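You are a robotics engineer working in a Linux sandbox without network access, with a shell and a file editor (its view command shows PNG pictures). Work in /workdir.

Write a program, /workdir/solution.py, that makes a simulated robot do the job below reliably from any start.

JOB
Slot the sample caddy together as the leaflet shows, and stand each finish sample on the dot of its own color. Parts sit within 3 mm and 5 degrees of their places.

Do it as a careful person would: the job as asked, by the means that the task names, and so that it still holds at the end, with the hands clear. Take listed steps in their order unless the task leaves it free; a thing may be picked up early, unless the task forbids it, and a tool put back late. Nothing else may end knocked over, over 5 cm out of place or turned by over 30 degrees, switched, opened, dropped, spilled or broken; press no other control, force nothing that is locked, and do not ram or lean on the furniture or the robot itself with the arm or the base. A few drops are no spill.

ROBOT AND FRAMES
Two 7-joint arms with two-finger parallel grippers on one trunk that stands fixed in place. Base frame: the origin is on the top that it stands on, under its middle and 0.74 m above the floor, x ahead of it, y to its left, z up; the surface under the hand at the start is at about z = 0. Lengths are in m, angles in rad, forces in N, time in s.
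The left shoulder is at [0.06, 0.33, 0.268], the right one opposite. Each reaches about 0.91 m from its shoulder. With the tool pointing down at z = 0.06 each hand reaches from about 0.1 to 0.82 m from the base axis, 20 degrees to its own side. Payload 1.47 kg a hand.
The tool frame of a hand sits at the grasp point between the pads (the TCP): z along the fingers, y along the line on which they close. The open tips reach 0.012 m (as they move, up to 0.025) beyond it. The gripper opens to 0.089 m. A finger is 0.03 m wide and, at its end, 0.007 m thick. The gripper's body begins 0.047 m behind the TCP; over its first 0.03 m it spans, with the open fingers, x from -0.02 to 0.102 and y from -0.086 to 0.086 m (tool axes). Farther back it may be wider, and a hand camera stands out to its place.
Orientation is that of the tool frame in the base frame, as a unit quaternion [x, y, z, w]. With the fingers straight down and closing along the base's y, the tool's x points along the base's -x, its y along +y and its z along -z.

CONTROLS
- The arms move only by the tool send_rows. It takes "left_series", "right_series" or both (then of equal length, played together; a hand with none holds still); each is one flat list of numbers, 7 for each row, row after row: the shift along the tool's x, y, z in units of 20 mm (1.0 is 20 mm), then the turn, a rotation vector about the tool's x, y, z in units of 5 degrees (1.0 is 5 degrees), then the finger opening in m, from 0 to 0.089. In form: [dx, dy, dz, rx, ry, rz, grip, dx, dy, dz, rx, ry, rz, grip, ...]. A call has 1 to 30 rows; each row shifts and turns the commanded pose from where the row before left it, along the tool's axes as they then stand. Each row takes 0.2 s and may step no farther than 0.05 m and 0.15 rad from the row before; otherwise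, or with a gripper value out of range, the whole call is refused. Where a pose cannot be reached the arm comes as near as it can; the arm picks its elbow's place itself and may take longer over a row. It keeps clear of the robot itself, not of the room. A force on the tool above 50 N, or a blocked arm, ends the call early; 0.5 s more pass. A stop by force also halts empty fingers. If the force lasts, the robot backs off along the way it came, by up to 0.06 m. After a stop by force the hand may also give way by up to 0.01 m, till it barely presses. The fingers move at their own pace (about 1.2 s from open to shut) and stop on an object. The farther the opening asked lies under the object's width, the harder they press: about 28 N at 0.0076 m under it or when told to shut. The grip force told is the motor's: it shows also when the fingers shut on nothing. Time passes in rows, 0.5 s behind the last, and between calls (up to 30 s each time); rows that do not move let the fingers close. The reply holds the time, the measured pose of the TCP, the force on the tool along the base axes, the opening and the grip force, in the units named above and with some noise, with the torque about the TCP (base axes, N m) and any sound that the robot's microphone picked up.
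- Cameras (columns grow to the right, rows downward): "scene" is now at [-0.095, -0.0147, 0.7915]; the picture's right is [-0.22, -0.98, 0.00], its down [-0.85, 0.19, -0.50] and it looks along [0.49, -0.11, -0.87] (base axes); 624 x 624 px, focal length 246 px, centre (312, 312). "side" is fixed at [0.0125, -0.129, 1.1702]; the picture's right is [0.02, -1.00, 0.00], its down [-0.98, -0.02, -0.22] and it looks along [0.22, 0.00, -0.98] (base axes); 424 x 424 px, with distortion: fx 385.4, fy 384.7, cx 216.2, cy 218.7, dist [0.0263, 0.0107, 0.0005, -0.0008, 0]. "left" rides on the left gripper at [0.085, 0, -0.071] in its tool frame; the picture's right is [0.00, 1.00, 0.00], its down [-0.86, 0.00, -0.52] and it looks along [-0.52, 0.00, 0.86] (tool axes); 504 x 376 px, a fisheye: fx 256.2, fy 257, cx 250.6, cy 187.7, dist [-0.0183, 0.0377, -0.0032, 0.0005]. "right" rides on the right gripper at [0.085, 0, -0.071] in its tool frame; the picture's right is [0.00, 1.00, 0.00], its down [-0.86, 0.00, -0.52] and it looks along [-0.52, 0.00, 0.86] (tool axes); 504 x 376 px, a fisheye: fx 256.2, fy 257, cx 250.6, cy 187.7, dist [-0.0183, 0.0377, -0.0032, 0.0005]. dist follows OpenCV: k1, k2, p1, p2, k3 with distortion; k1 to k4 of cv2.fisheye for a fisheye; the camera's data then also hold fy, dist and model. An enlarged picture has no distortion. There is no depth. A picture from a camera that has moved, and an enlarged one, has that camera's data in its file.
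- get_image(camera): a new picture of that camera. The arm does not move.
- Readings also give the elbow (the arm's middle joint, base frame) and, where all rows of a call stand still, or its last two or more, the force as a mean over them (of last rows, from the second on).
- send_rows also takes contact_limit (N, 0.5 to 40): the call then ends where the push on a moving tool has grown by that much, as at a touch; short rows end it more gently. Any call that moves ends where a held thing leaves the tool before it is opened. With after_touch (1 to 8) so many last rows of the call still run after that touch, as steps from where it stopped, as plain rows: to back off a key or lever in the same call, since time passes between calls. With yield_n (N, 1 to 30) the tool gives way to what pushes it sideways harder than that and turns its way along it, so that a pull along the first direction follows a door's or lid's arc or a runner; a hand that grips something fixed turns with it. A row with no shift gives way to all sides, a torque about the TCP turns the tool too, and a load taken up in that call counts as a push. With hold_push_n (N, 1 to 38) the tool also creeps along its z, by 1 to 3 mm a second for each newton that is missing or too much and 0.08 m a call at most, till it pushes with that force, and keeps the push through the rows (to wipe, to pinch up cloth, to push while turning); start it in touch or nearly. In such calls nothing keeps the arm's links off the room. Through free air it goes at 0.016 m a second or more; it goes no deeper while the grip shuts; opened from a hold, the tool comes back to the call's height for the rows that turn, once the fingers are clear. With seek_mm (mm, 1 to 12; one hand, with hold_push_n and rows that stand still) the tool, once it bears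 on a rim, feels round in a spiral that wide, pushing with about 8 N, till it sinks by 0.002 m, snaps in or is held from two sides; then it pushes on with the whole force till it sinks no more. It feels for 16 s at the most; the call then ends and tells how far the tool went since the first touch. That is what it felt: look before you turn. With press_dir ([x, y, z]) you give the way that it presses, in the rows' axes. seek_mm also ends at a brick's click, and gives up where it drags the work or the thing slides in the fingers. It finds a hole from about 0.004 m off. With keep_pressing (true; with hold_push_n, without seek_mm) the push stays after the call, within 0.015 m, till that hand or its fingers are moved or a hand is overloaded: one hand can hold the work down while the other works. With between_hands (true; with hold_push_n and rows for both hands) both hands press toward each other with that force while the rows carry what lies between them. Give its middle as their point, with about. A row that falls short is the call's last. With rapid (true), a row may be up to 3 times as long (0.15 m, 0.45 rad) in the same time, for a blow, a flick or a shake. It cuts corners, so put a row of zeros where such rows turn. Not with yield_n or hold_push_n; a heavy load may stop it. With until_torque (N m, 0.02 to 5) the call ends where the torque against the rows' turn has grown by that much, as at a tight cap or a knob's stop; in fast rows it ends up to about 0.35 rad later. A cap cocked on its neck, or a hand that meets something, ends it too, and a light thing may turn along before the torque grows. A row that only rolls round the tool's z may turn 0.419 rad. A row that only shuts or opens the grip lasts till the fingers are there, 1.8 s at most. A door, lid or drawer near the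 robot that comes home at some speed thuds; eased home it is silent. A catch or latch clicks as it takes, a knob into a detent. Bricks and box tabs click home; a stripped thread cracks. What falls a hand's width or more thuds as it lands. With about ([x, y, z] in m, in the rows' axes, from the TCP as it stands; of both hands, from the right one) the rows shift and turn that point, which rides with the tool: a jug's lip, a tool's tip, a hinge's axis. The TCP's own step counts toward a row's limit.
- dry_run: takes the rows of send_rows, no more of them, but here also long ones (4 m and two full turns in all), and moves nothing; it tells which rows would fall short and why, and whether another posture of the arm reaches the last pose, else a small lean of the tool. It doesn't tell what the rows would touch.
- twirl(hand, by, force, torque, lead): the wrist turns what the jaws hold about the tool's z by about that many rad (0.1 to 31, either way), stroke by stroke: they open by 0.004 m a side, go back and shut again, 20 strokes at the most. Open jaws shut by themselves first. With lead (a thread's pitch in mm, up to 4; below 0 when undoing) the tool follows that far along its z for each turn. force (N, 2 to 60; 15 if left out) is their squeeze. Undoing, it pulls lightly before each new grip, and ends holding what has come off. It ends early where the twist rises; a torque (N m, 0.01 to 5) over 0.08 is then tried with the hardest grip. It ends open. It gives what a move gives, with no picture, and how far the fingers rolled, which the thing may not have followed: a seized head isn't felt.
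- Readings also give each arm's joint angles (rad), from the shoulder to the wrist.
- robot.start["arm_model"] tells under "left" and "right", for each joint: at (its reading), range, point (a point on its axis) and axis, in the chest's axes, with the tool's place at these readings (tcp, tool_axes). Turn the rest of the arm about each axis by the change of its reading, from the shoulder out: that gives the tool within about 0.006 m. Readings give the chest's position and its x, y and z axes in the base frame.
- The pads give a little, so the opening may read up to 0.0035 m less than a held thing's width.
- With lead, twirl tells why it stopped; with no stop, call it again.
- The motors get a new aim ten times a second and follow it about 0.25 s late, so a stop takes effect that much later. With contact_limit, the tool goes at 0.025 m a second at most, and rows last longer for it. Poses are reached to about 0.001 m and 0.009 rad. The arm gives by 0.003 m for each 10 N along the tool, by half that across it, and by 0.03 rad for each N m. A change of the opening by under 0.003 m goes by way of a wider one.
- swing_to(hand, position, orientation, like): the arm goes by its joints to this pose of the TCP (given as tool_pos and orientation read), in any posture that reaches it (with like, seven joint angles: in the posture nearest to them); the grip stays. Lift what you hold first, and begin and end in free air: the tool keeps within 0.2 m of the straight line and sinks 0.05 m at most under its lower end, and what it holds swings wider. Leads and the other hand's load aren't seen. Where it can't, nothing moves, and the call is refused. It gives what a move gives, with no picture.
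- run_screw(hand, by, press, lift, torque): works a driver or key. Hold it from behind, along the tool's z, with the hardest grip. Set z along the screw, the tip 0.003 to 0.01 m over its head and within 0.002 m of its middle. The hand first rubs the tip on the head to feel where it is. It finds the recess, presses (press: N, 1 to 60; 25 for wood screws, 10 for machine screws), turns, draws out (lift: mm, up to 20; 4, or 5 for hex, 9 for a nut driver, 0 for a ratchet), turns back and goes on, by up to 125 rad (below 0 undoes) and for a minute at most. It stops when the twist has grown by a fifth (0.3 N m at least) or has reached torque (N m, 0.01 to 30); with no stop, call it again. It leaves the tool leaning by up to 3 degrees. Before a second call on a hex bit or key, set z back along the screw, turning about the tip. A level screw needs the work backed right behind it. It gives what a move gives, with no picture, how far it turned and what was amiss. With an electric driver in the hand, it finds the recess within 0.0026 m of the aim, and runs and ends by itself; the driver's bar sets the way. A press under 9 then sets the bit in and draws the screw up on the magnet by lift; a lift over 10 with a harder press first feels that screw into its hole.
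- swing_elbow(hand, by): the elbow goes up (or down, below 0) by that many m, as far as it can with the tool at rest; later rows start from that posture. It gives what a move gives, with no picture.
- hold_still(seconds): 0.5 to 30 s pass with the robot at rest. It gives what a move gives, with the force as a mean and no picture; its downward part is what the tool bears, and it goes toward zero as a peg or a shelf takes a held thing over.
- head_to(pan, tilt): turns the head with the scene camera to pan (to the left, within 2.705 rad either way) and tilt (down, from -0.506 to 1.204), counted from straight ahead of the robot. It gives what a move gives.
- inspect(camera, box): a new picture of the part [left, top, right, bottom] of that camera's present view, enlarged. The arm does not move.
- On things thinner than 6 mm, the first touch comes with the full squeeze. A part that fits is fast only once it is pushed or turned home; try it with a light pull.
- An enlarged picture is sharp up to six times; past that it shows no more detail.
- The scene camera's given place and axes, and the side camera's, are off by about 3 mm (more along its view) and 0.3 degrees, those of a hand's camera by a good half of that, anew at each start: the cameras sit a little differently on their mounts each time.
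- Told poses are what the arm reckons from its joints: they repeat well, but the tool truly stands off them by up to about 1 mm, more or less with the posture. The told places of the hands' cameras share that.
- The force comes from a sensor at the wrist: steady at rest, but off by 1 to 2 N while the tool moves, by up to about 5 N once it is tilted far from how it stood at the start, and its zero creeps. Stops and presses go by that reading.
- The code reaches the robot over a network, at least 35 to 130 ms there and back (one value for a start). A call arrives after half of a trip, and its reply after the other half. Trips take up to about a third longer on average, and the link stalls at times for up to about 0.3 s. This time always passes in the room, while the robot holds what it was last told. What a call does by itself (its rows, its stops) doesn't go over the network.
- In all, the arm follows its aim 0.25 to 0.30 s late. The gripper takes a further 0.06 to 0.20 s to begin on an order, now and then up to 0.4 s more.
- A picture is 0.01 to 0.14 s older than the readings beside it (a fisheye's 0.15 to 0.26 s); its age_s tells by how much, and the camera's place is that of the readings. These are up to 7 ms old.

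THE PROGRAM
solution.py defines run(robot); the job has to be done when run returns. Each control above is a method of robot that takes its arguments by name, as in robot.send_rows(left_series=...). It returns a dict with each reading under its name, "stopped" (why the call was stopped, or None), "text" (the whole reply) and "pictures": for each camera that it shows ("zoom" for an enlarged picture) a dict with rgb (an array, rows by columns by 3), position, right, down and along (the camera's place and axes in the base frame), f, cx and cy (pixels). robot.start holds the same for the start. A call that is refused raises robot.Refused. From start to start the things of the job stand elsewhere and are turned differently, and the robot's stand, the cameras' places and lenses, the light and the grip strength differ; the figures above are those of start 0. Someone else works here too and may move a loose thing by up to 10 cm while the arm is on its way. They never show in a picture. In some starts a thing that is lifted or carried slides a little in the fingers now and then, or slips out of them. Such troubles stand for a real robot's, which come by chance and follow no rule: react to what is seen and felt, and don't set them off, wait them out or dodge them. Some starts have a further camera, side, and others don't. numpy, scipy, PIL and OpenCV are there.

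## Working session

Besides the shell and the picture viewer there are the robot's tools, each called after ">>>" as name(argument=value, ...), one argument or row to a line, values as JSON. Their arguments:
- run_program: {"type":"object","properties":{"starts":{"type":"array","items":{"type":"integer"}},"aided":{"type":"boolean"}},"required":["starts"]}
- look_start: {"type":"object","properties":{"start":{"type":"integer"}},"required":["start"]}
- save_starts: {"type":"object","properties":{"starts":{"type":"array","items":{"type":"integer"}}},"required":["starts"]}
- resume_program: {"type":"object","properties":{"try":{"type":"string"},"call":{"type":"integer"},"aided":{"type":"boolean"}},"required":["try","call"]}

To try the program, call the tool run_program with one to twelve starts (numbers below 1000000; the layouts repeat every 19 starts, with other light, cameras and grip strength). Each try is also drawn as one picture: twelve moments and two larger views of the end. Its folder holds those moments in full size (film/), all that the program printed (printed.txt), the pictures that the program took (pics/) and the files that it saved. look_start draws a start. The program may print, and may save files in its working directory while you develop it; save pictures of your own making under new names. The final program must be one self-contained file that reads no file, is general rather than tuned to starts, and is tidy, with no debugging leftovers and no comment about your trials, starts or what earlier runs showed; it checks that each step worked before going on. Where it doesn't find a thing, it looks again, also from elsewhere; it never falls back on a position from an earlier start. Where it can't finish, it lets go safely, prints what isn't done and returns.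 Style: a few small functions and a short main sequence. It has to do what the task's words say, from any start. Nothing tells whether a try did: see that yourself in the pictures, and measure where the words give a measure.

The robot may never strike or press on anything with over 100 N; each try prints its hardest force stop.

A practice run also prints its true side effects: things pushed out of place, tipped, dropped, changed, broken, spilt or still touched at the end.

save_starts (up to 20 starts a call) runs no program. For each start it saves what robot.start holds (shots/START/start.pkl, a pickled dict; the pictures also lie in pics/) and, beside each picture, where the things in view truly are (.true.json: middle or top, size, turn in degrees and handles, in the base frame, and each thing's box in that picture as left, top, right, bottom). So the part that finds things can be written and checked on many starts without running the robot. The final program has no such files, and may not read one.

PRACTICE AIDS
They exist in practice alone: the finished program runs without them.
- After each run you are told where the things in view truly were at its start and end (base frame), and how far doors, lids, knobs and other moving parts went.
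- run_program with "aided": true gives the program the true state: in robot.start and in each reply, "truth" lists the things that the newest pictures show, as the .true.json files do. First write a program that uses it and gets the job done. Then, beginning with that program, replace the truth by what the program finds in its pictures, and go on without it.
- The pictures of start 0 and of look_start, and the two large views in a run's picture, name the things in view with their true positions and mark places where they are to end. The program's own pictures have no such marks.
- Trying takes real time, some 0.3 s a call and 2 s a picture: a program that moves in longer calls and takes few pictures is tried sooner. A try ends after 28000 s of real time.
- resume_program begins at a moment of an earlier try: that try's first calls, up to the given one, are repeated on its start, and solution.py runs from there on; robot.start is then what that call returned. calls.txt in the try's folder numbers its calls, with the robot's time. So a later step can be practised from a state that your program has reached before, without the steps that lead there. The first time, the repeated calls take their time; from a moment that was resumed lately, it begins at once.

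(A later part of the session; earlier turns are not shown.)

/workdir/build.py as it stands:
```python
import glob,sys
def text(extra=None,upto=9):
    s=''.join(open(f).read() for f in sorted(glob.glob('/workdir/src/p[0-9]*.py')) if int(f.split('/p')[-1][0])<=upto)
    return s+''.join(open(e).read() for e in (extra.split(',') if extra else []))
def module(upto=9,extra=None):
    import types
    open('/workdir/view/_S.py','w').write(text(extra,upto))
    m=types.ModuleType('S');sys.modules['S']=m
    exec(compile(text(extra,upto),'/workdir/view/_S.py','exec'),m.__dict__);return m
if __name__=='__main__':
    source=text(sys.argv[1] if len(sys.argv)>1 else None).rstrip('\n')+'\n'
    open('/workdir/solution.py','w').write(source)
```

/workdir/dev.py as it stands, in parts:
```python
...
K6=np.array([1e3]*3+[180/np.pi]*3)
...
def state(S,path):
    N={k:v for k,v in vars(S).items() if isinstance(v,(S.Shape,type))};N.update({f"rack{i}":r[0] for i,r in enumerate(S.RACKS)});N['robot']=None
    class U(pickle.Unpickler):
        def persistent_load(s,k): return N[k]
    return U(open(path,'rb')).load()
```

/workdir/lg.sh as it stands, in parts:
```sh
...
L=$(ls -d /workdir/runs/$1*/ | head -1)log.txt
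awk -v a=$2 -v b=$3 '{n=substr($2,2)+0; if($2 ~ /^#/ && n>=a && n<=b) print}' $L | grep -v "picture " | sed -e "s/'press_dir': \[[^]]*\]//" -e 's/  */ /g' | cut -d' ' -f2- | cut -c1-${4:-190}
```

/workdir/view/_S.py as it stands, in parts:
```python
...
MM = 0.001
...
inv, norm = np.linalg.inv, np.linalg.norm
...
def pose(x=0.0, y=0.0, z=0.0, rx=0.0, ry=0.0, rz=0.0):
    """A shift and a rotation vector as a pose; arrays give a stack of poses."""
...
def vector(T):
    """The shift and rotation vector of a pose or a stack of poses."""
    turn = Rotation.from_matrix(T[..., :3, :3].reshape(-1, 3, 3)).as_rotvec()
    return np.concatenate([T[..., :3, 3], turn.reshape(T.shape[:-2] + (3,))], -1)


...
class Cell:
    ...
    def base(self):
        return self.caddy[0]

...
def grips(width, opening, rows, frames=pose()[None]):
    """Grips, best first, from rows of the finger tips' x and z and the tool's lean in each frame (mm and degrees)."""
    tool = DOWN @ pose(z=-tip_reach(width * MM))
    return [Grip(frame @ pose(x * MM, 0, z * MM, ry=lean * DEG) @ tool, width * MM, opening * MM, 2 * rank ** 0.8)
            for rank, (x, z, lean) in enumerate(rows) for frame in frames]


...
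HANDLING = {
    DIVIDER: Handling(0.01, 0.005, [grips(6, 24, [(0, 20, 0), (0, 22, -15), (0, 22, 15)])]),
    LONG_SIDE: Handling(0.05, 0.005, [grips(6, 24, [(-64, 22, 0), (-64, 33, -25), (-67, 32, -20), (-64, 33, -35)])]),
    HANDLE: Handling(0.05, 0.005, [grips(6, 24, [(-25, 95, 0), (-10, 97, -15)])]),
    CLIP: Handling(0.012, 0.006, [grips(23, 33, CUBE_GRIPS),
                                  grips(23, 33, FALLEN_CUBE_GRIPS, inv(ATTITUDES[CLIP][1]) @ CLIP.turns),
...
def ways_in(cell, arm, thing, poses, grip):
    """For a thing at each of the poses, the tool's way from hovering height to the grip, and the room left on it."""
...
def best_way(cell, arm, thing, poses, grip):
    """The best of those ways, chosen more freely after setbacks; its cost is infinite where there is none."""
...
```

>>> run_program(
  starts=[84,85,86,87,88,89,90,91],
)

```text
start 84: the program ran to its end; ended at 1530 s after 808 calls; force stops 0; side effects: none; picture: runs/022_start84/film.png
truly, at the start (base frame, m): short divider middle [0.372, 0.398, 0.036], turned -6.0 degrees; short divider middle [0.376, 0.437, 0.036], turned -6.0 degrees; short divider middle [0.38, 0.477, 0.036], turned -6.0 degrees; short divider middle [0.384, 0.517, 0.036], turned -6.0 degrees; long side middle [0.333, 0.025, 0.031], turned -6.0 degrees; long side middle [0.328, -0.02, 0.031], turned -6.0 degrees; handle panel middle [0.323, -0.065, 0.069], turned -6.0 degrees; corner clip middle [0.055, -0.149, 0.011], turned -7.0 degrees; corner clip middle [0.274, -0.127, 0.011], turned 144.0 degrees; corner clip middle [0.182, -0.149, 0.011], turned 27.0 degrees; corner clip middle [0.096, 0.004, 0.011], turned -163.0 degrees; white finish sample middle [0.491, -0.135, 0.04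], turned 37.0 degrees; yellow finish sample middle [0.354, 0.734, 0.04], turned 94.0 degrees; red finish sample middle [0.51, 0.02, 0.04], turned 177.0 degrees; grey finish sample middle [0.208, 0.351, 0.04], turned -24.0 degrees; brown finish sample middle [0.507, 0.259, 0.04], turned -95.0 degrees
truly, at the end (base frame, m): short divider middle [0.343, 0.118, 0.04], turned -6.0 degrees; short divider middle [0.349, 0.182, 0.04], turned -6.0 degrees; short divider middle [0.355, 0.246, 0.04], turned -6.0 degrees; short divider middle [0.362, 0.309, 0.04], turned -6.0 degrees; long side middle [0.407, 0.208, 0.045], turned 84.0 degrees; long side middle [0.297, 0.219, 0.045], turned -96.0 degrees; handle panel middle [0.352, 0.214, 0.083], turned 84.0 degrees; corner clip middle [0.288, 0.124, 0.069], turned -96.0 degrees; corner clip middle [0.397, 0.112, 0.069], turned 84.0 degrees; corner clip middle [0.416, 0.304, 0.069], turned -6.0 degrees; corner clip middle [0.307, 0.315, 0.069], turned -6.0 degrees; white finish sample middle [0.33, 0.281, 0.06], turned 63.0 degrees; yellow finish sample middle [0.325, 0.217, 0.06], turned -30.0 degrees; red finish sample middle [0.319, 0.154, 0.06], turned 168.0 degrees; grey finish sample middle [0.388, 0.274, 0.06], turned -43.0 degrees; brown finish sample middle [0.379, 0.212, 0.06], turned -48.0 degrees
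calls
[805]
cpu
223
46 #232 put FAILED the corner clip has left the fingers
46 #232 put FAILED the corner clip has left the fingers
46 #232 put FAILED the corner clip has left the fingers

start 85: the program ran to its end; ended at 1647 s after 880 calls; force stops 0; side effects: none; picture: runs/022_start85/film.png
truly, at the start (base frame, m): short divider middle [0.422, 0.348, 0.036], turned -6.0 degrees; short divider middle [0.426, 0.387, 0.036], turned -6.0 degrees; short divider middle [0.43, 0.427, 0.036], turned -6.0 degrees; short divider middle [0.434, 0.467, 0.036], turned -6.0 degrees; long side middle [0.383, -0.025, 0.031], turned -6.0 degrees; long side middle [0.378, -0.07, 0.031], turned -6.0 degrees; handle panel middle [0.373, -0.115, 0.069], turned -6.0 degrees; corner clip middle [0.201, 0.085, 0.011], turned 86.0 degrees; corner clip middle [0.153, -0.216, 0.011], turned 111.0 degrees; corner clip middle [0.232, 0.005, 0.011], turned 26.0 degrees; corner clip middle [0.187, -0.101, 0.011], turned -83.0 degrees; white finish sample middle [0.546, -0.107, 0.04], turned 50.0 degrees; yellow finish sample middle [0.284, 0.413, 0.04], turned 143.0 degrees; red finish sample middle [0.549, 0.137, 0.04], turned 144.0 degrees; grey finish sample middle [0.37, 0.66, 0.04], turned 63.0 degrees; brown finish sample middle [0.575, 0.396, 0.04], turned 116.0 degrees
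truly, at the end (base frame, m): short divider middle [0.412, 0.259, 0.04], turned -6.0 degrees; short divider middle [0.405, 0.196, 0.04], turned -6.0 degrees; short divider middle [0.399, 0.132, 0.04], turned -6.0 degrees; short divider middle [0.392, 0.068, 0.04], turned -6.0 degrees; long side middle [0.457, 0.158, 0.045], turned 84.0 degrees; long side middle [0.347, 0.17, 0.045], turned 84.0 degrees; handle panel middle [0.402, 0.164, 0.083], turned 84.0 degrees; corner clip middle [0.446, 0.063, 0.069], turned 84.0 degrees; corner clip middle [0.357, 0.265, 0.069], turned -95.0 degrees; corner clip middle [0.467, 0.254, 0.069], turned 84.0 degrees; corner clip middle [0.337, 0.074, 0.069], turned 84.0 degrees; white finish sample middle [0.38, 0.23, 0.06], turned 138.0 degrees; yellow finish sample middle [0.373, 0.167, 0.06], turned 44.0 degrees; red finish sample middle [0.595, 0.134, 0.038], turned 111.0 degrees; grey finish sample middle [0.435, 0.225, 0.06], turned -61.0 degrees; brown finish sample middle [0.429, 0.161, 0.06], turned 84.0 degrees
Stopped: not all parts are found. Not placed: finish sample.
calls
[879]
cpu
287
34 #155 put FAILED the long side has left the fingers
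34 #155 put FAILED the long side has left the fingers
34 #155 put FAILED the long side has left the fingers

start 86: the program ran to its end; ended at 930 s after 495 calls; force stops 0; side effects: none; picture: runs/022_start86/film.png
truly, at the start (base frame, m): short divider middle [0.372, 0.198, 0.036], turned -6.0 degrees; short divider middle [0.376, 0.237, 0.036], turned -6.0 degrees; short divider middle [0.38, 0.277, 0.036], turned -6.0 degrees; short divider middle [0.384, 0.317, 0.036], turned -6.0 degrees; long side middle [0.333, -0.175, 0.031], turned -6.0 degrees; long side middle [0.328, -0.22, 0.031], turned -6.0 degrees; handle panel middle [0.323, -0.265, 0.069], turned -6.0 degrees; corner clip middle [0.226, -0.319, 0.011], turned 148.0 degrees; corner clip middle [0.202, -0.431, 0.011], turned -141.0 degrees; corner clip middle [0.286, -0.329, 0.011], turned -64.0 degrees; corner clip middle [0.174, -0.253, 0.011], turned 176.0 degrees; white finish sample middle [0.513, -0.338, 0.04], turned -163.0 degrees; yellow finish sample middle [0.147, 0.096, 0.04], turned 105.0 degrees; red finish sample middle [0.491, -0.083, 0.04], turned -93.0 degrees; grey finish sample middle [0.338, 0.446, 0.04], turned -127.0 degrees; brown finish sample middle [0.496, 0.021, 0.04], turned -65.0 degrees
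truly, at the end (base frame, m): short divider middle [0.343, -0.082, 0.04], turned -6.0 degrees; short divider middle [0.35, -0.018, 0.04], turned -6.0 degrees; short divider middle [0.357, 0.046, 0.04], turned -6.0 degrees; short divider middle [0.363, 0.109, 0.04], turned -6.0 degrees; long side middle [0.408, 0.008, 0.045], turned -96.0 degrees; long side middle [0.299, 0.02, 0.045], turned 84.0 degrees; handle panel middle [0.353, 0.014, 0.083], turned 84.0 degrees; corner clip middle [0.307, -0.101, 0.032], turned -56.0 degrees; corner clip middle [0.417, 0.103, 0.069], turned -6.0 degrees; corner clip middle [0.398, -0.088, 0.069], turned -96.0 degrees; corner clip middle [0.309, 0.115, 0.069], turned 174.0 degrees; white finish sample middle [0.513, -0.338, 0.04], turned -163.0 degrees; yellow finish sample middle [0.147, 0.096, 0.04], turned 105.0 degrees; red finish sample middle [0.491, -0.083, 0.04], turned -93.0 degrees; grey finish sample middle [0.338, 0.446, 0.04], turned -127.0 degrees; brown finish sample middle [0.496, 0.021, 0.04], turned -65.0 degrees
Stopped: not all parts are found. Not placed: corner clip, finish sample, finish sample, finish sample, finish sample, finish sample, finish sample.
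calls
[495]
cpu
251
53 #251 put FAILED the corner clip has left the fingers
53 #251 put FAILED the corner clip has left the fingers
53 #251 put FAILED the corner clip has left the fingers

start 87: the program ran to its end; ended at 645 s after 384 calls; force stops 0; side effects: none; picture: runs/022_start87/film.png
truly, at the start (base frame, m): short divider middle [0.422, 0.348, 0.036], turned -6.0 degrees; short divider middle [0.426, 0.387, 0.036], turned -6.0 degrees; short divider middle [0.43, 0.427, 0.036], turned -6.0 degrees; short divider middle [0.434, 0.467, 0.036], turned -6.0 degrees; long side middle [0.383, -0.025, 0.031], turned -6.0 degrees; long side middle [0.378, -0.07, 0.031], turned -6.0 degrees; handle panel middle [0.373, -0.115, 0.069], turned -6.0 degrees; corner clip middle [0.172, 0.031, 0.011], turned 97.0 degrees; corner clip middle [0.318, -0.252, 0.011], turned -47.0 degrees; corner clip middle [0.204, -0.275, 0.011], turned -116.0 degrees; corner clip middle [0.12, 0.028, 0.011], turned 78.0 degrees; white finish sample middle [0.419, -0.203, 0.04], turned -70.0 degrees; yellow finish sample middle [0.261, 0.288, 0.04], turned -83.0 degrees; red finish sample middle [0.548, 0.332, 0.04], turned -80.0 degrees; grey finish sample middle [0.304, 0.661, 0.04], turned 81.0 degrees; brown finish sample middle [0.552, 0.172, 0.04], turned 97.0 degrees
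truly, at the end (base frame, m): short divider middle [0.413, 0.259, 0.04], turned -6.0 degrees; short divider middle [0.406, 0.195, 0.04], turned -6.0 degrees; short divider middle [0.399, 0.132, 0.04], turned -6.0 degrees; short divider middle [0.393, 0.068, 0.04], turned -6.0 degrees; long side middle [0.458, 0.158, 0.045], turned 84.0 degrees; long side middle [0.348, 0.169, 0.045], turned -96.0 degrees; handle panel middle [0.402, 0.164, 0.083], turned 84.0 degrees; corner clip middle [0.467, 0.254, 0.069], turned 174.0 degrees; corner clip middle [0.318, -0.252, 0.011], turned -47.0 degrees; corner clip middle [0.204, -0.275, 0.011], turned -116.0 degrees; corner clip middle [0.037, 0.056, 0.011], turned -43.0 degrees; white finish sample middle [0.419, -0.203, 0.04], turned -70.0 degrees; yellow finish sample middle [0.261, 0.288, 0.04], turned -83.0 degrees; red finish sample middle [0.548, 0.332, 0.04], turned -80.0 degrees; grey finish sample middle [0.304, 0.661, 0.04], turned 81.0 degrees; brown finish sample middle [0.552, 0.172, 0.04], turned 97.0 degrees
Stopped: not all parts are found. Not placed: corner clip, corner clip, corner clip, finish sample, finish sample, finish sample, finish sample, finish sample, finish sample.
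calls
[384]
cpu
110
55 #258 put FAILED the corner clip has left the fingers
55 #258 put FAILED the corner clip has left the fingers
55 #258 put FAILED the corner clip has left the fingers

start 88: the program ran to its end; ended at 1262 s after 749 calls; force stops 0; side effects: none; picture: runs/022_start88/film.png
truly, at the start (base frame, m): short divider middle [0.372, 0.198, 0.036], turned -6.0 degrees; short divider middle [0.376, 0.237, 0.036], turned -6.0 degrees; short divider middle [0.38, 0.277, 0.036], turned -6.0 degrees; short divider middle [0.384, 0.317, 0.036], turned -6.0 degrees; long side middle [0.333, -0.175, 0.031], turned -6.0 degrees; long side middle [0.328, -0.22, 0.031], turned -6.0 degrees; handle panel middle [0.323, -0.265, 0.069], turned -6.0 degrees; corner clip middle [0.061, -0.219, 0.011], turned 23.0 degrees; corner clip middle [0.26, -0.446, 0.011], turned 177.0 degrees; corner clip middle [0.172, -0.089, 0.011], turned -27.0 degrees; corner clip middle [0.073, -0.166, 0.011], turned -159.0 degrees; white finish sample middle [0.306, -0.39, 0.04], turned 96.0 degrees; yellow finish sample middle [0.467, 0.376, 0.04], turned -146.0 degrees; red finish sample middle [0.495, -0.052, 0.04], turned 59.0 degrees; grey finish sample middle [0.164, 0.306, 0.04], turned 17.0 degrees; brown finish sample middle [0.554, 0.25, 0.04], turned 76.0 degrees
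truly, at the end (base frame, m): short divider middle [0.363, 0.109, 0.04], turned -6.0 degrees; short divider middle [0.357, 0.045, 0.04], turned -6.0 degrees; short divider middle [0.35, -0.018, 0.04], turned -6.0 degrees; short divider middle [0.343, -0.082, 0.04], turned -6.0 degrees; long side middle [0.408, 0.008, 0.045], turned 84.0 degrees; long side middle [0.299, 0.019, 0.045], turned 84.0 degrees; handle panel middle [0.353, 0.014, 0.083], turned 84.0 degrees; corner clip middle [0.398, -0.088, 0.069], turned 84.0 degrees; corner clip middle [0.309, 0.115, 0.069], turned -6.0 degrees; corner clip middle [0.288, -0.077, 0.069], turned 84.0 degrees; corner clip middle [0.418, 0.103, 0.069], turned -96.0 degrees; white finish sample middle [0.332, 0.08, 0.06], turned 178.0 degrees; yellow finish sample middle [0.326, 0.016, 0.06], turned 46.0 degrees; red finish sample middle [0.318, -0.046, 0.06], turned 23.0 degrees; grey finish sample middle [0.387, 0.075, 0.06], turned 102.0 degrees; brown finish sample middle [0.38, 0.011, 0.06], turned -13.0 degrees
calls
[749]
cpu
146
45 #237 put FAILED the corner clip has left the fingers
45 #237 put FAILED the corner clip has left the fingers
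45 #237 put FAILED the corner clip has left the fingers

start 89: the program ran to its end; ended at 295 s after 163 calls; force stops 0; side effects: none; picture: runs/022_start89/film.png
truly, at the start (base frame, m): short divider middle [0.372, 0.098, 0.036], turned -6.0 degrees; short divider middle [0.376, 0.137, 0.036], turned -6.0 degrees; short divider middle [0.38, 0.177, 0.036], turned -6.0 degrees; short divider middle [0.384, 0.217, 0.036], turned -6.0 degrees; long side middle [0.333, -0.275, 0.031], turned -6.0 degrees; long side middle [0.328, -0.32, 0.031], turned -6.0 degrees; handle panel middle [0.323, -0.365, 0.069], turned -6.0 degrees; corner clip middle [0.151, -0.248, 0.011], turned -86.0 degrees; corner clip middle [0.167, -0.067, 0.011], turned -168.0 degrees; corner clip middle [0.179, -0.335, 0.011], turned -139.0 degrees; corner clip middle [0.06, -0.432, 0.011], turned 26.0 degrees; white finish sample middle [0.321, -0.555, 0.04], turned 157.0 degrees; yellow finish sample middle [0.252, 0.312, 0.04], turned -21.0 degrees; red finish sample middle [0.294, -0.449, 0.04], turned 74.0 degrees; grey finish sample middle [0.217, 0.207, 0.04], turned -98.0 degrees; brown finish sample middle [0.202, 0.055, 0.04], turned 155.0 degrees
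truly, at the end (base frame, m): short divider middle [0.343, -0.182, 0.04], turned -6.0 degrees; short divider middle [0.349, -0.118, 0.04], turned -6.0 degrees; short divider middle [0.356, -0.054, 0.04], turned -6.0 degrees; short divider middle [0.363, 0.01, 0.04], turned -6.0 degrees; long side middle [0.407, -0.091, 0.045], turned 84.0 degrees; long side middle [0.328, -0.32, 0.031], turned -6.0 degrees; handle panel middle [0.323, -0.365, 0.069], turned -6.0 degrees; corner clip middle [0.151, -0.248, 0.011], turned -86.0 degrees; corner clip middle [0.167, -0.067, 0.011], turned -168.0 degrees; corner clip middle [0.179, -0.335, 0.011], turned -139.0 degrees; white finish sample middle [0.321, -0.555, 0.04], turned 157.0 degrees; yellow finish sample middle [0.252, 0.312, 0.04], turned -21.0 degrees; red finish sample middle [0.294, -0.449, 0.04], turned 74.0 degrees; grey finish sample middle [0.217, 0.207, 0.04], turned -98.0 degrees; brown finish sample middle [0.202, 0.055, 0.04], turned 155.0 degrees; black finish sample middle [0.517, 0.282, 0.04], turned -37.0 degrees
Stopped: no grip serves for the long side. Not placed: long side, handle panel, corner clip, corner clip, corner clip, corner clip, finish sample, finish sample, finish sample, finish sample, finish sample, finish sample.
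calls
[163]
cpu
80
37 #162 next_way FAILED no grip serves for the long side
40 #162 next_way FAILED no grip serves for the long side
43 #162 next_way FAILED no grip serves for the long side

start 90: the program ran to its end; ended at 1268 s after 701 calls; force stops 0; side effects: none; picture: runs/022_start90/film.png
truly, at the start (base frame, m): short divider middle [0.322, 0.048, 0.036], turned -6.0 degrees; short divider middle [0.326, 0.087, 0.036], turned -6.0 degrees; short divider middle [0.33, 0.127, 0.036], turned -6.0 degrees; short divider middle [0.334, 0.167, 0.036], turned -6.0 degrees; long side middle [0.283, -0.325, 0.031], turned -6.0 degrees; long side middle [0.278, -0.37, 0.031], turned -6.0 degrees; handle panel middle [0.273, -0.415, 0.069], turned -6.0 degrees; corner clip middle [0.039, -0.515, 0.011], turned -13.0 degrees; corner clip middle [0.231, -0.521, 0.011], turned 122.0 degrees; corner clip middle [0.043, -0.152, 0.011], turned -146.0 degrees; corner clip middle [-0.046, -0.45, 0.011], turned -1.0 degrees; white finish sample middle [0.183, -0.643, 0.04], turned 30.0 degrees; yellow finish sample middle [0.209, 0.188, 0.04], turned -44.0 degrees; red finish sample middle [0.112, -0.097, 0.04], turned 145.0 degrees; grey finish sample middle [0.283, 0.283, 0.04], turned -112.0 degrees; brown finish sample middle [0.454, -0.102, 0.04], turned -13.0 degrees
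truly, at the end (base frame, m): short divider middle [0.293, -0.232, 0.04], turned -6.0 degrees; short divider middle [0.299, -0.168, 0.04], turned -6.0 degrees; short divider middle [0.306, -0.104, 0.04], turned -6.0 degrees; short divider middle [0.312, -0.04, 0.04], turned -6.0 degrees; long side middle [0.357, -0.142, 0.045], turned 84.0 degrees; long side middle [0.248, -0.13, 0.045], turned 84.0 degrees; handle panel middle [0.302, -0.136, 0.083], turned 84.0 degrees; corner clip middle [0.239, -0.226, 0.069], turned 84.0 degrees; corner clip middle [0.348, -0.238, 0.069], turned 84.0 degrees; corner clip middle [0.366, -0.046, 0.069], turned -96.0 degrees; corner clip middle [0.258, -0.035, 0.069], turned -96.0 degrees; white finish sample middle [0.281, -0.07, 0.06], turned 146.0 degrees; yellow finish sample middle [0.275, -0.134, 0.06], turned -145.0 degrees; red finish sample middle [0.269, -0.197, 0.06], turned -171.0 degrees; grey finish sample middle [0.336, -0.076, 0.06], turned -176.0 degrees; brown finish sample middle [0.329, -0.139, 0.06], turned 35.0 degrees
calls
[701]
cpu
234
71 #263 put FAILED the corner clip has left the fingers
71 #263 put FAILED the corner clip has left the fingers
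71 #263 put FAILED the corner clip has left the fingers

start 91: the program ran to its end; ended at 1343 s after 717 calls; force stops 0; side effects: none; picture: runs/022_start91/film.png
truly, at the start (base frame, m): short divider middle [0.372, 0.198, 0.036], turned -6.0 degrees; short divider middle [0.376, 0.237, 0.036], turned -6.0 degrees; short divider middle [0.38, 0.277, 0.036], turned -6.0 degrees; short divider middle [0.384, 0.317, 0.036], turned -6.0 degrees; long side middle [0.333, -0.175, 0.031], turned -6.0 degrees; long side middle [0.328, -0.22, 0.031], turned -6.0 degrees; handle panel middle [0.323, -0.265, 0.069], turned -6.0 degrees; corner clip middle [0.175, -0.175, 0.011], turned -65.0 degrees; corner clip middle [0.078, -0.154, 0.011], turned -41.0 degrees; corner clip middle [0.116, -0.224, 0.011], turned 23.0 degrees; corner clip middle [0.204, -0.39, 0.011], turned -151.0 degrees; white finish sample middle [0.442, -0.397, 0.04], turned 63.0 degrees; yellow finish sample middle [0.638, 0.277, 0.04], turned -88.0 degrees; red finish sample middle [0.524, -0.316, 0.04], turned -178.0 degrees; grey finish sample middle [0.23, 0.347, 0.04], turned -25.0 degrees; brown finish sample middle [0.514, 0.289, 0.04], turned 74.0 degrees
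truly, at the end (base frame, m): short divider middle [0.335, -0.087, 0.04], turned -8.0 degrees; short divider middle [0.344, -0.023, 0.04], turned -8.0 degrees; short divider middle [0.353, 0.04, 0.04], turned -8.0 degrees; short divider middle [0.362, 0.104, 0.04], turned -8.0 degrees; long side middle [0.403, 0.001, 0.045], turned 82.0 degrees; long side middle [0.294, 0.016, 0.045], turned 82.0 degrees; handle panel middle [0.348, 0.008, 0.083], turned 82.0 degrees; corner clip middle [0.39, -0.095, 0.069], turned -98.0 degrees; corner clip middle [0.417, 0.096, 0.069], turned -8.0 degrees; corner clip middle [0.307, 0.111, 0.069], turned -8.0 degrees; corner clip middle [0.28, -0.079, 0.069], turned 82.0 degrees; white finish sample middle [0.33, 0.075, 0.06], turned 97.0 degrees; yellow finish sample middle [0.321, 0.012, 0.06], turned -121.0 degrees; red finish sample middle [0.312, -0.052, 0.06], turned 155.0 degrees; grey finish sample middle [0.385, 0.068, 0.06], turned -112.0 degrees; brown finish sample middle [0.375, 0.005, 0.06], turned -173.0 degrees
calls
[716]
cpu
204
67 #298 put FAILED the corner clip has left the fingers
67 #298 put FAILED the corner clip has left the fingers
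67 #298 put FAILED the corner clip has left the fingers
```

```bash
cd /workdir; cat > ev.sh <<'EOF'
#!/bin/bash
# ev.sh RUN [FROM] : the events of a run from the first trouble on
L=$(ls -d /workdir/runs/$1*/ | head -1)log.txt
grep -E "FAILED|DROPPED| plan |=====|put done|put_back|clip_attitude|is_gone|thud" $L | awk -v a=${2:-0} '{n=substr($2,2)+0; if(n>=a) print}' | sed -e 's/  */ /g' -e 's/ q \[[^]]*\]//' -e 's/(array.*//' | cut -d' ' -f2- | uniq | cut -c1-170
EOF
chmod +x ev.sh; ./ev.sh 022_start84 215; echo; ./ev.sh 022_start89 100
```

```text
#217 ===== 7 corner clip
#217 plan corner clip at [96.57 4.85 11. ] tipped 0 axis [-0. 0. 1.] arm left grip [24.68 0. 31.68 0. 45. 0. ] cost 23 
#222 clip_attitude [-0. -0. 1.] -> [0. 0. 1.]
#225 clip_attitude [-0. -0. 1.] -> [0. 0. 1.]
#230 send_rows left 390.8 [282.8 60.4 201.5] F [2.0, -0.1, 1.2] gap 0.0371 0.0 heard: thud
#232 DROPPED corner clip
#232 put FAILED the corner clip has left the fingers
#232 plan corner clip at [96.09 4.32 10.73] tipped 0 axis [-0. -0. 1.] arm left grip [24.68 0. 31.68 0. 45. 0. ] cost 27 
#236 take FAILED the corner clip is not where it was
#250 plan corner clip at [ 182.52 -150.03 11. ] tipped 0 axis [-0. -0. 1.] arm left grip [-0. 0. 39. 0. 0. 0.] cost 13 
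#254 clip_attitude [-0. 0. 1.] -> [0. 0. 1.]
#257 clip_attitude [-0. -0. 1.] -> [0. 0. 1.]
#271 put done at [417.7 303.19 69. ] tipped 0
#274 ===== 8 corner clip
#274 plan corner clip at [ 54.52 -149.57 11. ] tipped 0 axis [-0. -0. 1.] arm left grip [-0. 0. 39. 0. 0. 0.] cost 9 
#279 clip_attitude [-0. -0. 1.] -> [0. 0. 1.]
#282 clip_attitude [-0. -0. 1.] -> [0. 0. 1.]
#287 send_rows left 492.8 [ 54.3 -149.3 208.8] F [0.6, 0.0, 0.4] gap 0.0368 0.0 heard: thud
#289 DROPPED corner clip
#289 put FAILED the corner clip has left the fingers
#289 plan corner clip at [ 54.56 -149.43 10.58] tipped 0 axis [-0. -0. 1.] arm left grip [-0. 0. 39. 0. 0. 0.] cost 11 
#293 take FAILED the corner clip is not where it was
#293 plan corner clip at [ 273.99 -127.85 11. ] tipped 0 axis [-0. -0. 1.] arm left grip [-0. 0. 39. 0. 0. 0.] cost 14 
#297 clip_attitude [-0. -0. 1.] -> [0. 0. 1.]
#300 clip_attitude [-0. -0. 1.] -> [0. 0. 1.]
#314 put done at [397.89 112.3 69. ] tipped 0
#317 ===== 9 corner clip
#317 plan corner clip at [244.3 76.91 11. ] tipped 0 axis [0. 0. 1.] arm left grip [ 7. 0. 39. 0. 0. 0.] cost 19 
#321 clip_attitude [-0. -0. 1.] -> [0.55 0.84 0. ]
#321 take FAILED the corner clip lies on another face
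#321 plan corner clip at [ 36.31 -216.76 11. ] tipped 0 axis [0. 0. 1.] arm left grip [24.68 0. 31.68 0. 45. 0. ] cost 34 
#323 REFUSED (FAILED-like) swing_to {'hand': 'left', 'position': [-0.188, 0.025, 0.926], 'like': [0.132, -1.216, 0.431, 1.565, -1.023, -0.057, 0.923], 'orientation': [0.1
#323 take FAILED swing_to was refused: it found no way there; nothing moved
#323 plan corner clip at [ 36.31 -216.76 11. ] tipped 0 axis [0. 0. 1.] arm left grip [12.5 0. 35.65 0. 30. 0. ] cost 64 
#323 REFUSED (FAILED-like) swing_to {'hand': 'left', 'position': [0.433, -0.199, 0.595], 'like': [0.25, -0.032, 0.799, 1.727, -2.042, 0.591, 2.006], 'orientation': [0.624
#323 take FAILED swing_to was refused: it found no way there; nothing moved
#323 next_way RELAY FAILED-like
#323 plan corner clip at [244.99 76.89 11.5 ] tipped 1 axis [0.55 0.84 0. ] arm left grip [ 27.5 0. 26. 127.28 0. 127.28] cost 134 
#330 clip_attitude [0.56 0.83 0. ] -> [0.56 0.83 0. ]
#333 clip_attitude [0.55 0.83 0. ] -> [0.55 0.83 0. ]
#344 SLID (FAILED-like) corner clip [-3. 0. 2.35 -0. 0. -0. ]
#347 put done at [164.4 511.38 11.5 ] tipped 1
#347 plan corner clip at [ 36.31 -216.76 11. ] tipped 0 axis [0. 0. 1.] arm left grip [-12.5 0. 35.65 0. -30. 0. ] cost 74 
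#353 clip_attitude [-0. 0. 1.] -> [0.15 0.99 0. ]
#353 take FAILED the corner clip lies on another face
#353 next_way RELAY FAILED-like
#353 plan corner clip at [ 38.13 -216.65 11.5 ] tipped 1 axis [0.15 0.99 0. ] arm left grip [26.65 0. 17.47 0. 75. 0. ] cost 143 
#358 clip_attitude [ 0.16 0.99 -0. ] -> [0.16 0.99 0. ]
#361 clip_attitude [ 0.16 0.99 -0. ] -> [0.16 0.99 0. ]
#378 put done at [201.42 668.31 11.5 ] tipped 1
#378 next_way RELAY FAILED-like
#378 plan finish sample at [207.77 351.49 40. ] tipped 0 axis [ 0. -0. 1.] arm left grip [ -6.21 0. 86.18 0. -15. 0. ] cost 69 
#401 put done at [110.56 758.56 40. ] tipped 0
#401 next_way RELAY FAILED-like
#401 plan corner clip at [164.4 511.38 11.5 ] tipped 1 axis [0. 1. 0.] arm left grip [20.48 0. 29.34 0. 55. 0. ] cost 69 
#406 clip_attitude [ 0. 1. -0.] -> [0. 1. 0.]
#409 clip_attitude [ 0. 1. -0.] -> [0. 1. 0.]
#416 SLID (FAILED-like) corner clip [ 0.01 0. -3.27 0. -0. 0. ]
#423 put done at [213.35 405.53 11. ] tipped 0
#423 plan corner clip at [213.35 405.53 11. ] tipped 0 axis [0. 0. 1.] arm left grip [ 6.47 0. 38.15 0. 15. 0. ] cost 34 
#430 clip_attitude [-0. 0. 1.] -> [0. 0. 1.]
#433 clip_attitude [ 0. -0. 1.] -> [0. 0. 1.]
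#447 put done at [308.72 314.85 69. ] tipped 0
#450 ===== 10 corner clip
#450 next_way RELAY FAILED-like
#450 plan corner clip at [201.42 668.31 11.5 ] tipped 1 axis [-1. 0. 0.] arm left grip [20.48 0. 29.34 0. 55. 0. ] cost 43 
#455 clip_attitude [-1. 0.02 -0. ] -> [-1. 0.02 0. ]
#458 clip_attitude [-1. 0.01 -0.01] -> [-1. 0.01 0. ]
#473 put done at [ 133.51 -149.11 11. ] tipped 0
#473 plan corner clip at [ 133.51 -149.11 11. ] tipped 0 axis [0. 0. 1.] arm left grip [-0. 0. 39. 0. 0. 0.] cost 10 
#479 clip_attitude [-0. -0. 1.] -> [0. 0. 1.]
#482 clip_attitude [-0. -0. 1.] -> [0. 0. 1.]
#496 put done at [288.52 123.59 69. ] tipped 0
#499 ===== 11 finish sample
#499 plan finish sample at [110.56 758.56 40. ] tipped 0 axis [0. 0. 1.] arm left grip [-0. 0. 87. 0. 0. 0.] cost 7 
#512 send_rows left 974.5 [110.9 758.1 256.8] F [0.0, -0.4, -0.1] gap 0.0589 0.2 heard: thud
#514 DROPPED finish sample
#514 put FAILED the finish sample has left the fingers
#514 plan finish sample at [111.19 758.06 40.11] tipped 0 axis [-0. -0.01 1. ] arm left grip [-0. 0. 87. 0. 0. 0.] cost 8 
#520 take FAILED the finish sample is not where it was
#520 next_way RELAY FAILED-like
#520 plan finish sample at [148.08 827.3 22.5 ] tipped 1 axis [-0.47 -0.88 -0. ] arm left grip [11.66 0. 61.77 0. 55. 0. ] cost 42 
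#542 put done at [184.29 509.23 40. ] tipped 0
#542 plan finish sample at [184.29 509.23 40. ] tipped 0 axis [0. 0. 1.] arm left grip [-0. 0. 87. 0. 0. 0.] cost 11 
#564 put done at [387.2 274.01 60. ] tipped 0
#567 ===== 12 finish sample
#567 plan finish sample at [507.13 258.89 40. ] tipped 0 axis [-0. 0. 1.] arm left grip [-0. 0. 87. 0. 0. 0.] cost 7 
#579 send_rows left 1102.4 [507.5 258.3 257.2] F [0.2, 0.2, -0.7] gap 0.0589 0.1 heard: thud
#581 DROPPED finish sample
#581 put FAILED the finish sample has left the fingers
#581 plan finish sample at [507.16 258.85 40.15] tipped 0 axis [-0. 0. 1.] arm left grip [-0. 0. 87. 0. 0. 0.] cost 9 
#585 take FAILED the finish sample is not where it was
#585 next_way RELAY FAILED-like
#585 plan finish sample at [466.4 260.68 22.5 ] tipped 1 axis [-1. -0.02 -0. ] arm left grip [15.5 0. 40. 0. 90. 0. ] cost 139 
#593 take FAILED the finish sample is not where it was
#622 next_way RELAY FAILED-like
#622 plan finish sample at [466.28 253.38 22.5 ] tipped 1 axis [-0.98 -0.22 -0. ] arm left grip [ 14.68 0. 8.79 0. 105. 0. ] cost 146 
#646 put done at [506.12 695.85 22.5 ] tipped 1
#646 next_way RELAY FAILED-like
#646 plan finish sample at [506.12 695.85 22.5 ] tipped 1 axis [ 1. -0. 0.] arm left grip [11.66 0. 61.77 0. 55. 0. ] cost 49 
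#657 REFUSED (FAILED-like) swing_to {'hand': 'left', 'position': [0.602, 0.465, 0.297], 'like': [-0.336, -0.1, 0.255, 2.398, 0.894, -0.169, 0.628], 'orientation': [0.602,
#657 put FAILED swing_to was refused: it found no way there; nothing moved
#671 put done at [184.29 509.23 40. ] tipped 0
#671 plan finish sample at [184.29 509.23 40. ] tipped 0 axis [0. 0. 1.] arm left grip [-0. 0. 87. 0. 0. 0.] cost 17 
#692 put done at [380.03 211.13 60. ] tipped 0
#695 ===== 13 finish sample
#695 plan finish sample at [524.67 546.1 40. ] tipped 0 axis [ 0. -0. 1.] arm left grip [-0. 0. 87. 0. 0. 0.] cost 8 
#705 send_rows left 1355.4 [525.5 545.1 256.9] F [0.4, -0.7, -0.4] gap 0.0048 1.2 stopped in row 6 (left hand): the held thing left the tool; the commanded pose is now th
#705 put FAILED the finish sample has left the fingers
#705 plan finish sample at [525.27 545.66 40.03] tipped 0 axis [ 0. -0. 1.] arm left grip [-0. 0. 87. 0. 0. 0.] cost 10 
#726 put done at [373.56 147.13 60. ] tipped 0
#729 ===== 14 finish sample
#729 plan finish sample at [ 490.07 -136.68 40. ] tipped 0 axis [-0. 0. 1.] arm left grip [-0. 0. 87. 0. 0. 0.] cost 7 
#752 put done at [331.73 279.9 60. ] tipped 0
#755 ===== 15 finish sample
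#755 plan finish sample at [354.45 734.62 40. ] tipped 0 axis [ 0. -0. 1.] arm left grip [-0. 0. 87. 0. 0. 0.] cost 8 
#777 put done at [325.41 216.45 60. ] tipped 0
#780 ===== 16 finish sample
#780 plan finish sample at [509.55 19.22 40. ] tipped 0 axis [0. 0. 1.] arm left grip [-0. 0. 87. 0. 0. 0.] cost 8 
#801 put done at [319.12 152.72 60. ] tipped 0

#109 put done at [355.99 -54.32 40. ] tipped 0
#112 ===== 3 short divider
#112 plan short divider at [383.55 217.46 36. ] tipped 0 axis [-0. -0. 1.] arm right grip [-0. 0. 45. 0. 0. 0.] cost 5 
#127 SLID (FAILED-like) short divider [-1.57 0. -3.21 0. 1.69 0. ]
#134 put done at [362.83 9.39 40. ] tipped 0
#137 ===== 4 long side
#137 plan long side at [ 333.54 -275.24 31. ] tipped 0 axis [-0. 0. 1.] arm right grip [-64. 0. 47. 0. 0. 0.] cost 7 
#159 put done at [406.93 -91.14 45. ] tipped 0
#162 ===== 5 long side
#162 next_way FAILED no grip serves for the long side
```

```bash
cd /workdir && ls runs/022_start89/state*; cat > t_x.py <<'EOF'
import build,sys
from dev import *
S=build.module();MM=S.MM
import glob
c,places=state(S,glob.glob('runs/022_start89/state_05_*')[0])
for t in c.loose: print(t.shape.name,t.middle*1e3)
print(c.walls.T[:,:3,3],c.walls.size)
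t=[t for t in c.loose if t.shape is S.LONG_SIDE][0];seats=places[0].T@t.shape.turns
for g in S.HANDLING[t.shape].grips[0]:
    for a in c.arms:
        P=t.T@t.shape.turns;Q=c.base.T@seats;g2=S.replace(g,opening=g.release)
        print(a.hand,S.vector(g.T@S.inv(S.DOWN))*K6,'pick gaps',S.ways_in(c,a,t,P,g)[1]*1e3,[round(S.best_way(c,a,t,p[None],g).cost,1) for p in P],'put gaps',S.ways_in(c,a,t,Q,g2)[1]*1e3,[round(S.best_way(c,a,t,p[None],g2).cost,1) for p in Q])
EOF
python3 t_x.py
```

```text
runs/022_start89/state_00_34.pkl
runs/022_start89/state_01_62.pkl
runs/022_start89/state_02_87.pkl
runs/022_start89/state_03_112.pkl
runs/022_start89/state_04_137.pkl
runs/022_start89/state_05_162.pkl
long side [ 328.92 -320.     31.  ]
handle panel [ 324.29 -364.76   31.  ]
finish sample [515.22 283.23  40.  ]
finish sample [249.47 312.43  40.  ]
finish sample [200.28  54.41  40.  ]
corner clip [165.98 -67.07  11.  ]
finish sample [216.56 206.21  40.  ]
corner clip [  58.35 -433.4    11.  ]
corner clip [ 178.73 -336.01   11.  ]
corner clip [ 152.27 -248.2    11.  ]
finish sample [ 292.97 -448.79   40.  ]
finish sample [ 319.85 -554.83   40.  ]
[[ 1.54 -0.2   1.  ]
 [ 0.46  1.22  1.  ]
 [ 0.21 -1.39  0.12]
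 [ 0.7  -0.24  0.04]] [[0.79 2.   1.   0.  ]
 [2.   0.69 1.   0.  ]
 [2.   0.69 0.12 0.  ]
 [0.15 0.22 0.18 0.  ]]
left [-64.   0.  47.   0.   0.   0.] pick gaps [-10. -10.] [inf, inf] put gaps [13.5 13.5] [np.float64(3.0), np.float64(2.9)]
right [-64.   0.  47.   0.   0.   0.] pick gaps [-10. -10.] [inf, inf] put gaps [13.5 13.5] [np.float64(3.2), np.float64(2.7)]
left [-74.57   0.    55.66   0.   -25.     0.  ] pick gaps [-12.7   -8.46] [inf, inf] put gaps [3.6 3.6] [np.float64(5.1), np.float64(5.2)]
right [-74.57   0.    55.66   0.   -25.     0.  ] pick gaps [ 5.73 -8.46] [np.float64(inf), inf] put gaps [3.6 3.6] [np.float64(7.4), np.float64(4.8)]
left [-75.55   0.    55.49   0.   -20.     0.  ] pick gaps [-9.17 -2.51] [inf, inf] put gaps [2.78 2.78] [np.float64(5.9), np.float64(5.9)]
right [-75.55   0.    55.49   0.   -20.     0.  ] pick gaps [ 4.71 -2.51] [np.float64(inf), inf] put gaps [2.78 2.78] [np.float64(7.4), np.float64(5.6)]
left [-78.34   0.    53.48   0.   -35.     0.  ] pick gaps [-13.28 -27.11] [inf, inf] put gaps [-1.5 -1.5] [inf, inf]
right [-78.34   0.    53.48   0.   -35.     0.  ] pick gaps [  6.11 -27.11] [np.float64(inf), inf] put gaps [-1.5 -1.5] [inf, inf]
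```

View /workdir/runs/022_start89/film.png

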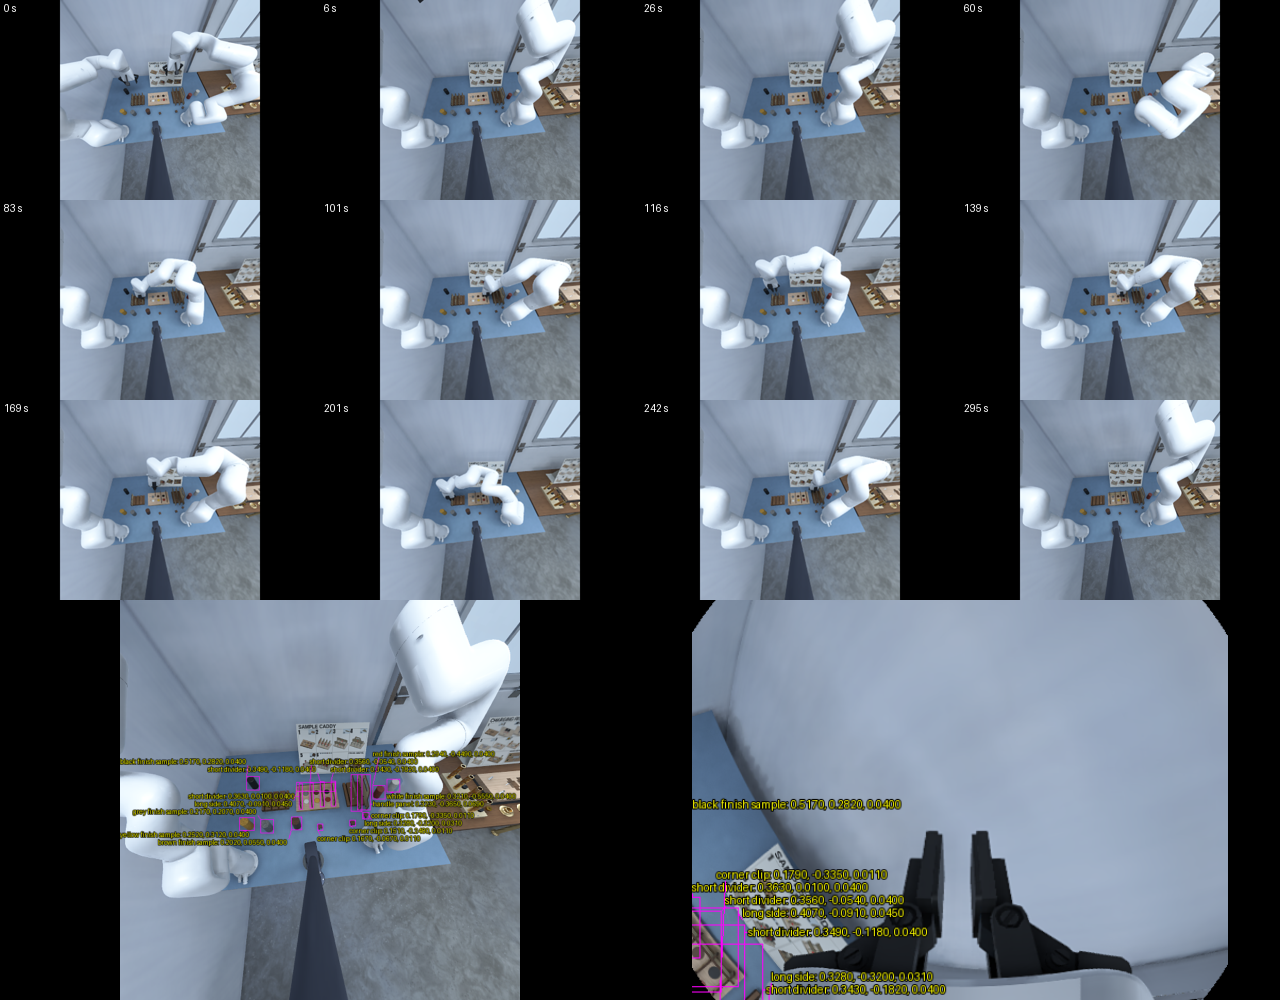

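```bash
cd /workdir && cat > t_x.py <<'EOF'
import build,sys,glob
from dev import *
S=build.module();MM=S.MM
G=S.grips(6,24,[(-64,33,-25),(-67,32,-20),(-70,32,-15),(-72,33,-10)])
for f in sorted(glob.glob('runs/02[12]*/state_05_*')):
    c,places=state(S,f)
    for a in c.arms: a.dead_ends=np.zeros((0,7))
    n=int(f.split('start')[1].split('/')[0])
    L=S.inv(c.base.T)@c.walls.T[-1]@S.pose(-c.walls.size[-1,0]+0.008,0,-c.walls.size[-1,2]+0.05)
    t=[t for t in c.loose if t.shape is S.LONG_SIDE][0];seats=places[0].T@t.shape.turns
    row=f'{n} L{n%19} foot {L[:3,3]*1e3} half {c.walls.size[-1,1]*1e3:.0f} '
    for g in G:
        P=t.T@t.shape.turns;Q=c.base.T@seats;g2=S.replace(g,opening=g.release)
        row+=' | '+' '.join(f'{min(S.best_way(c,a,t,p[None],g).cost+S.best_way(c,a,t,Q,g2).cost for a in c.arms):3.0f}({S.ways_in(c,c.arms[1],t,p[None],g)[1][0]*1e3:.0f})' for p in P)
    print(row)
EOF
OMP_NUM_THREADS=1 python3 t_x.py
```

```text
72 L15 foot [196.9  -45.98 -20.  ] half 221  |  13(6)  11(6) |  13(5)  10(5) |  14(4)  12(4) |  16(2)  15(2)
73 L16 foot [211.59  18.14 -20.  ] half 219  |   9(6)   9(6) |  10(5)  10(5) |  12(4)  12(4) |  15(2)  15(2)
74 L17 foot [207.03 121.41 -20.  ] half 221  |   9(6)   9(6) |  10(5)  10(5) |  12(4)  12(4) |  15(2)  15(2)
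75 L18 foot [218.43   0.78 -20.  ] half 219  |   9(6)   9(6) |  10(5)  10(5) |  12(4)  12(4) |  16(2)  15(2)
76 L0 foot [229.07  -0.93 -20.  ] half 223  | inf(6) inf(-2) | inf(5)  10(5) | inf(4)  12(4) | inf(2)  15(2)
77 L1 foot [219.44  -4.9  -20.  ] half 223  | inf(6)   9(6) | inf(5)  10(5) | inf(4)  12(4) | inf(2)  15(2)
78 L2 foot [226.13   8.93 -20.  ] half 221  |   9(6)   9(6) |  10(5)  10(5) |  12(4)  12(4) |  16(2)  15(2)
79 L3 foot [211.62  24.67 -20.  ] half 221  |   9(6)   9(6) |  10(5)  10(5) |  12(4)  12(4) |  15(2)  15(2)
80 L4 foot [194.18  43.5  -20.  ] half 219  |   9(6) inf(-6) |  11(5)  10(5) |  12(4)  12(4) |  16(2)  15(2)
81 L5 foot [191.05 -29.57 -20.  ] half 217  |  12(6)  24(6) |  12(5)  13(5) |  13(4)  12(4) |  16(2)  15(2)
82 L6 foot [214.06   0.71 -20.  ] half 219  |   9(6)   9(6) |  10(5)  10(5) |  12(4)  12(4) |  15(2)  15(2)
83 L7 foot [200.68 -79.56 -20.  ] half 221  |   9(6)   9(6) |  10(5)  10(5) |  12(4)  12(4) |  15(2)  15(2)
84 L8 foot [224.64  20.11 -20.  ] half 221  |   9(6)   9(6) |  10(5)  10(5) |  12(4)  12(4) |  16(2)  15(2)
85 L9 foot [217.58  11.12 -20.  ] half 221  |  14(6) inf(-2) |  15(5)  18(5) |  16(4)  17(4) |  18(2)  21(2)
86 L10 foot [220.48   1.4  -20.  ] half 219  |  12(6)   9(6) |  12(5)  10(5) |  13(4)  12(4) |  16(2)  15(2)
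87 L11 foot [216.8    3.09 -20.  ] half 219  |   9(6)   9(6) |  10(5)  10(5) |  12(4)  12(4) |  15(2)  15(2)
88 L12 foot [223.59  -1.01 -20.  ] half 219  |  12(6)   9(6) |  12(5)  10(5) |  14(4)  12(4) |  16(2)  15(2)
89 L13 foot [ 168.81 -121.68  -20.  ] half 221  | inf(6) inf(-8) | inf(5) inf(-3) | inf(4)  64(4) | inf(2)  21(2)
90 L14 foot [217.73  -0.12 -20.  ] half 221  | inf(6)   9(6) | inf(5)  10(5) | inf(4)  12(4) | inf(2)  15(2)
91 L15 foot [199.08 -48.35 -20.  ] half 221  |  12(6)  11(6) |  12(5)  10(5) |  14(4)  12(4) |  16(2)  15(2)
```

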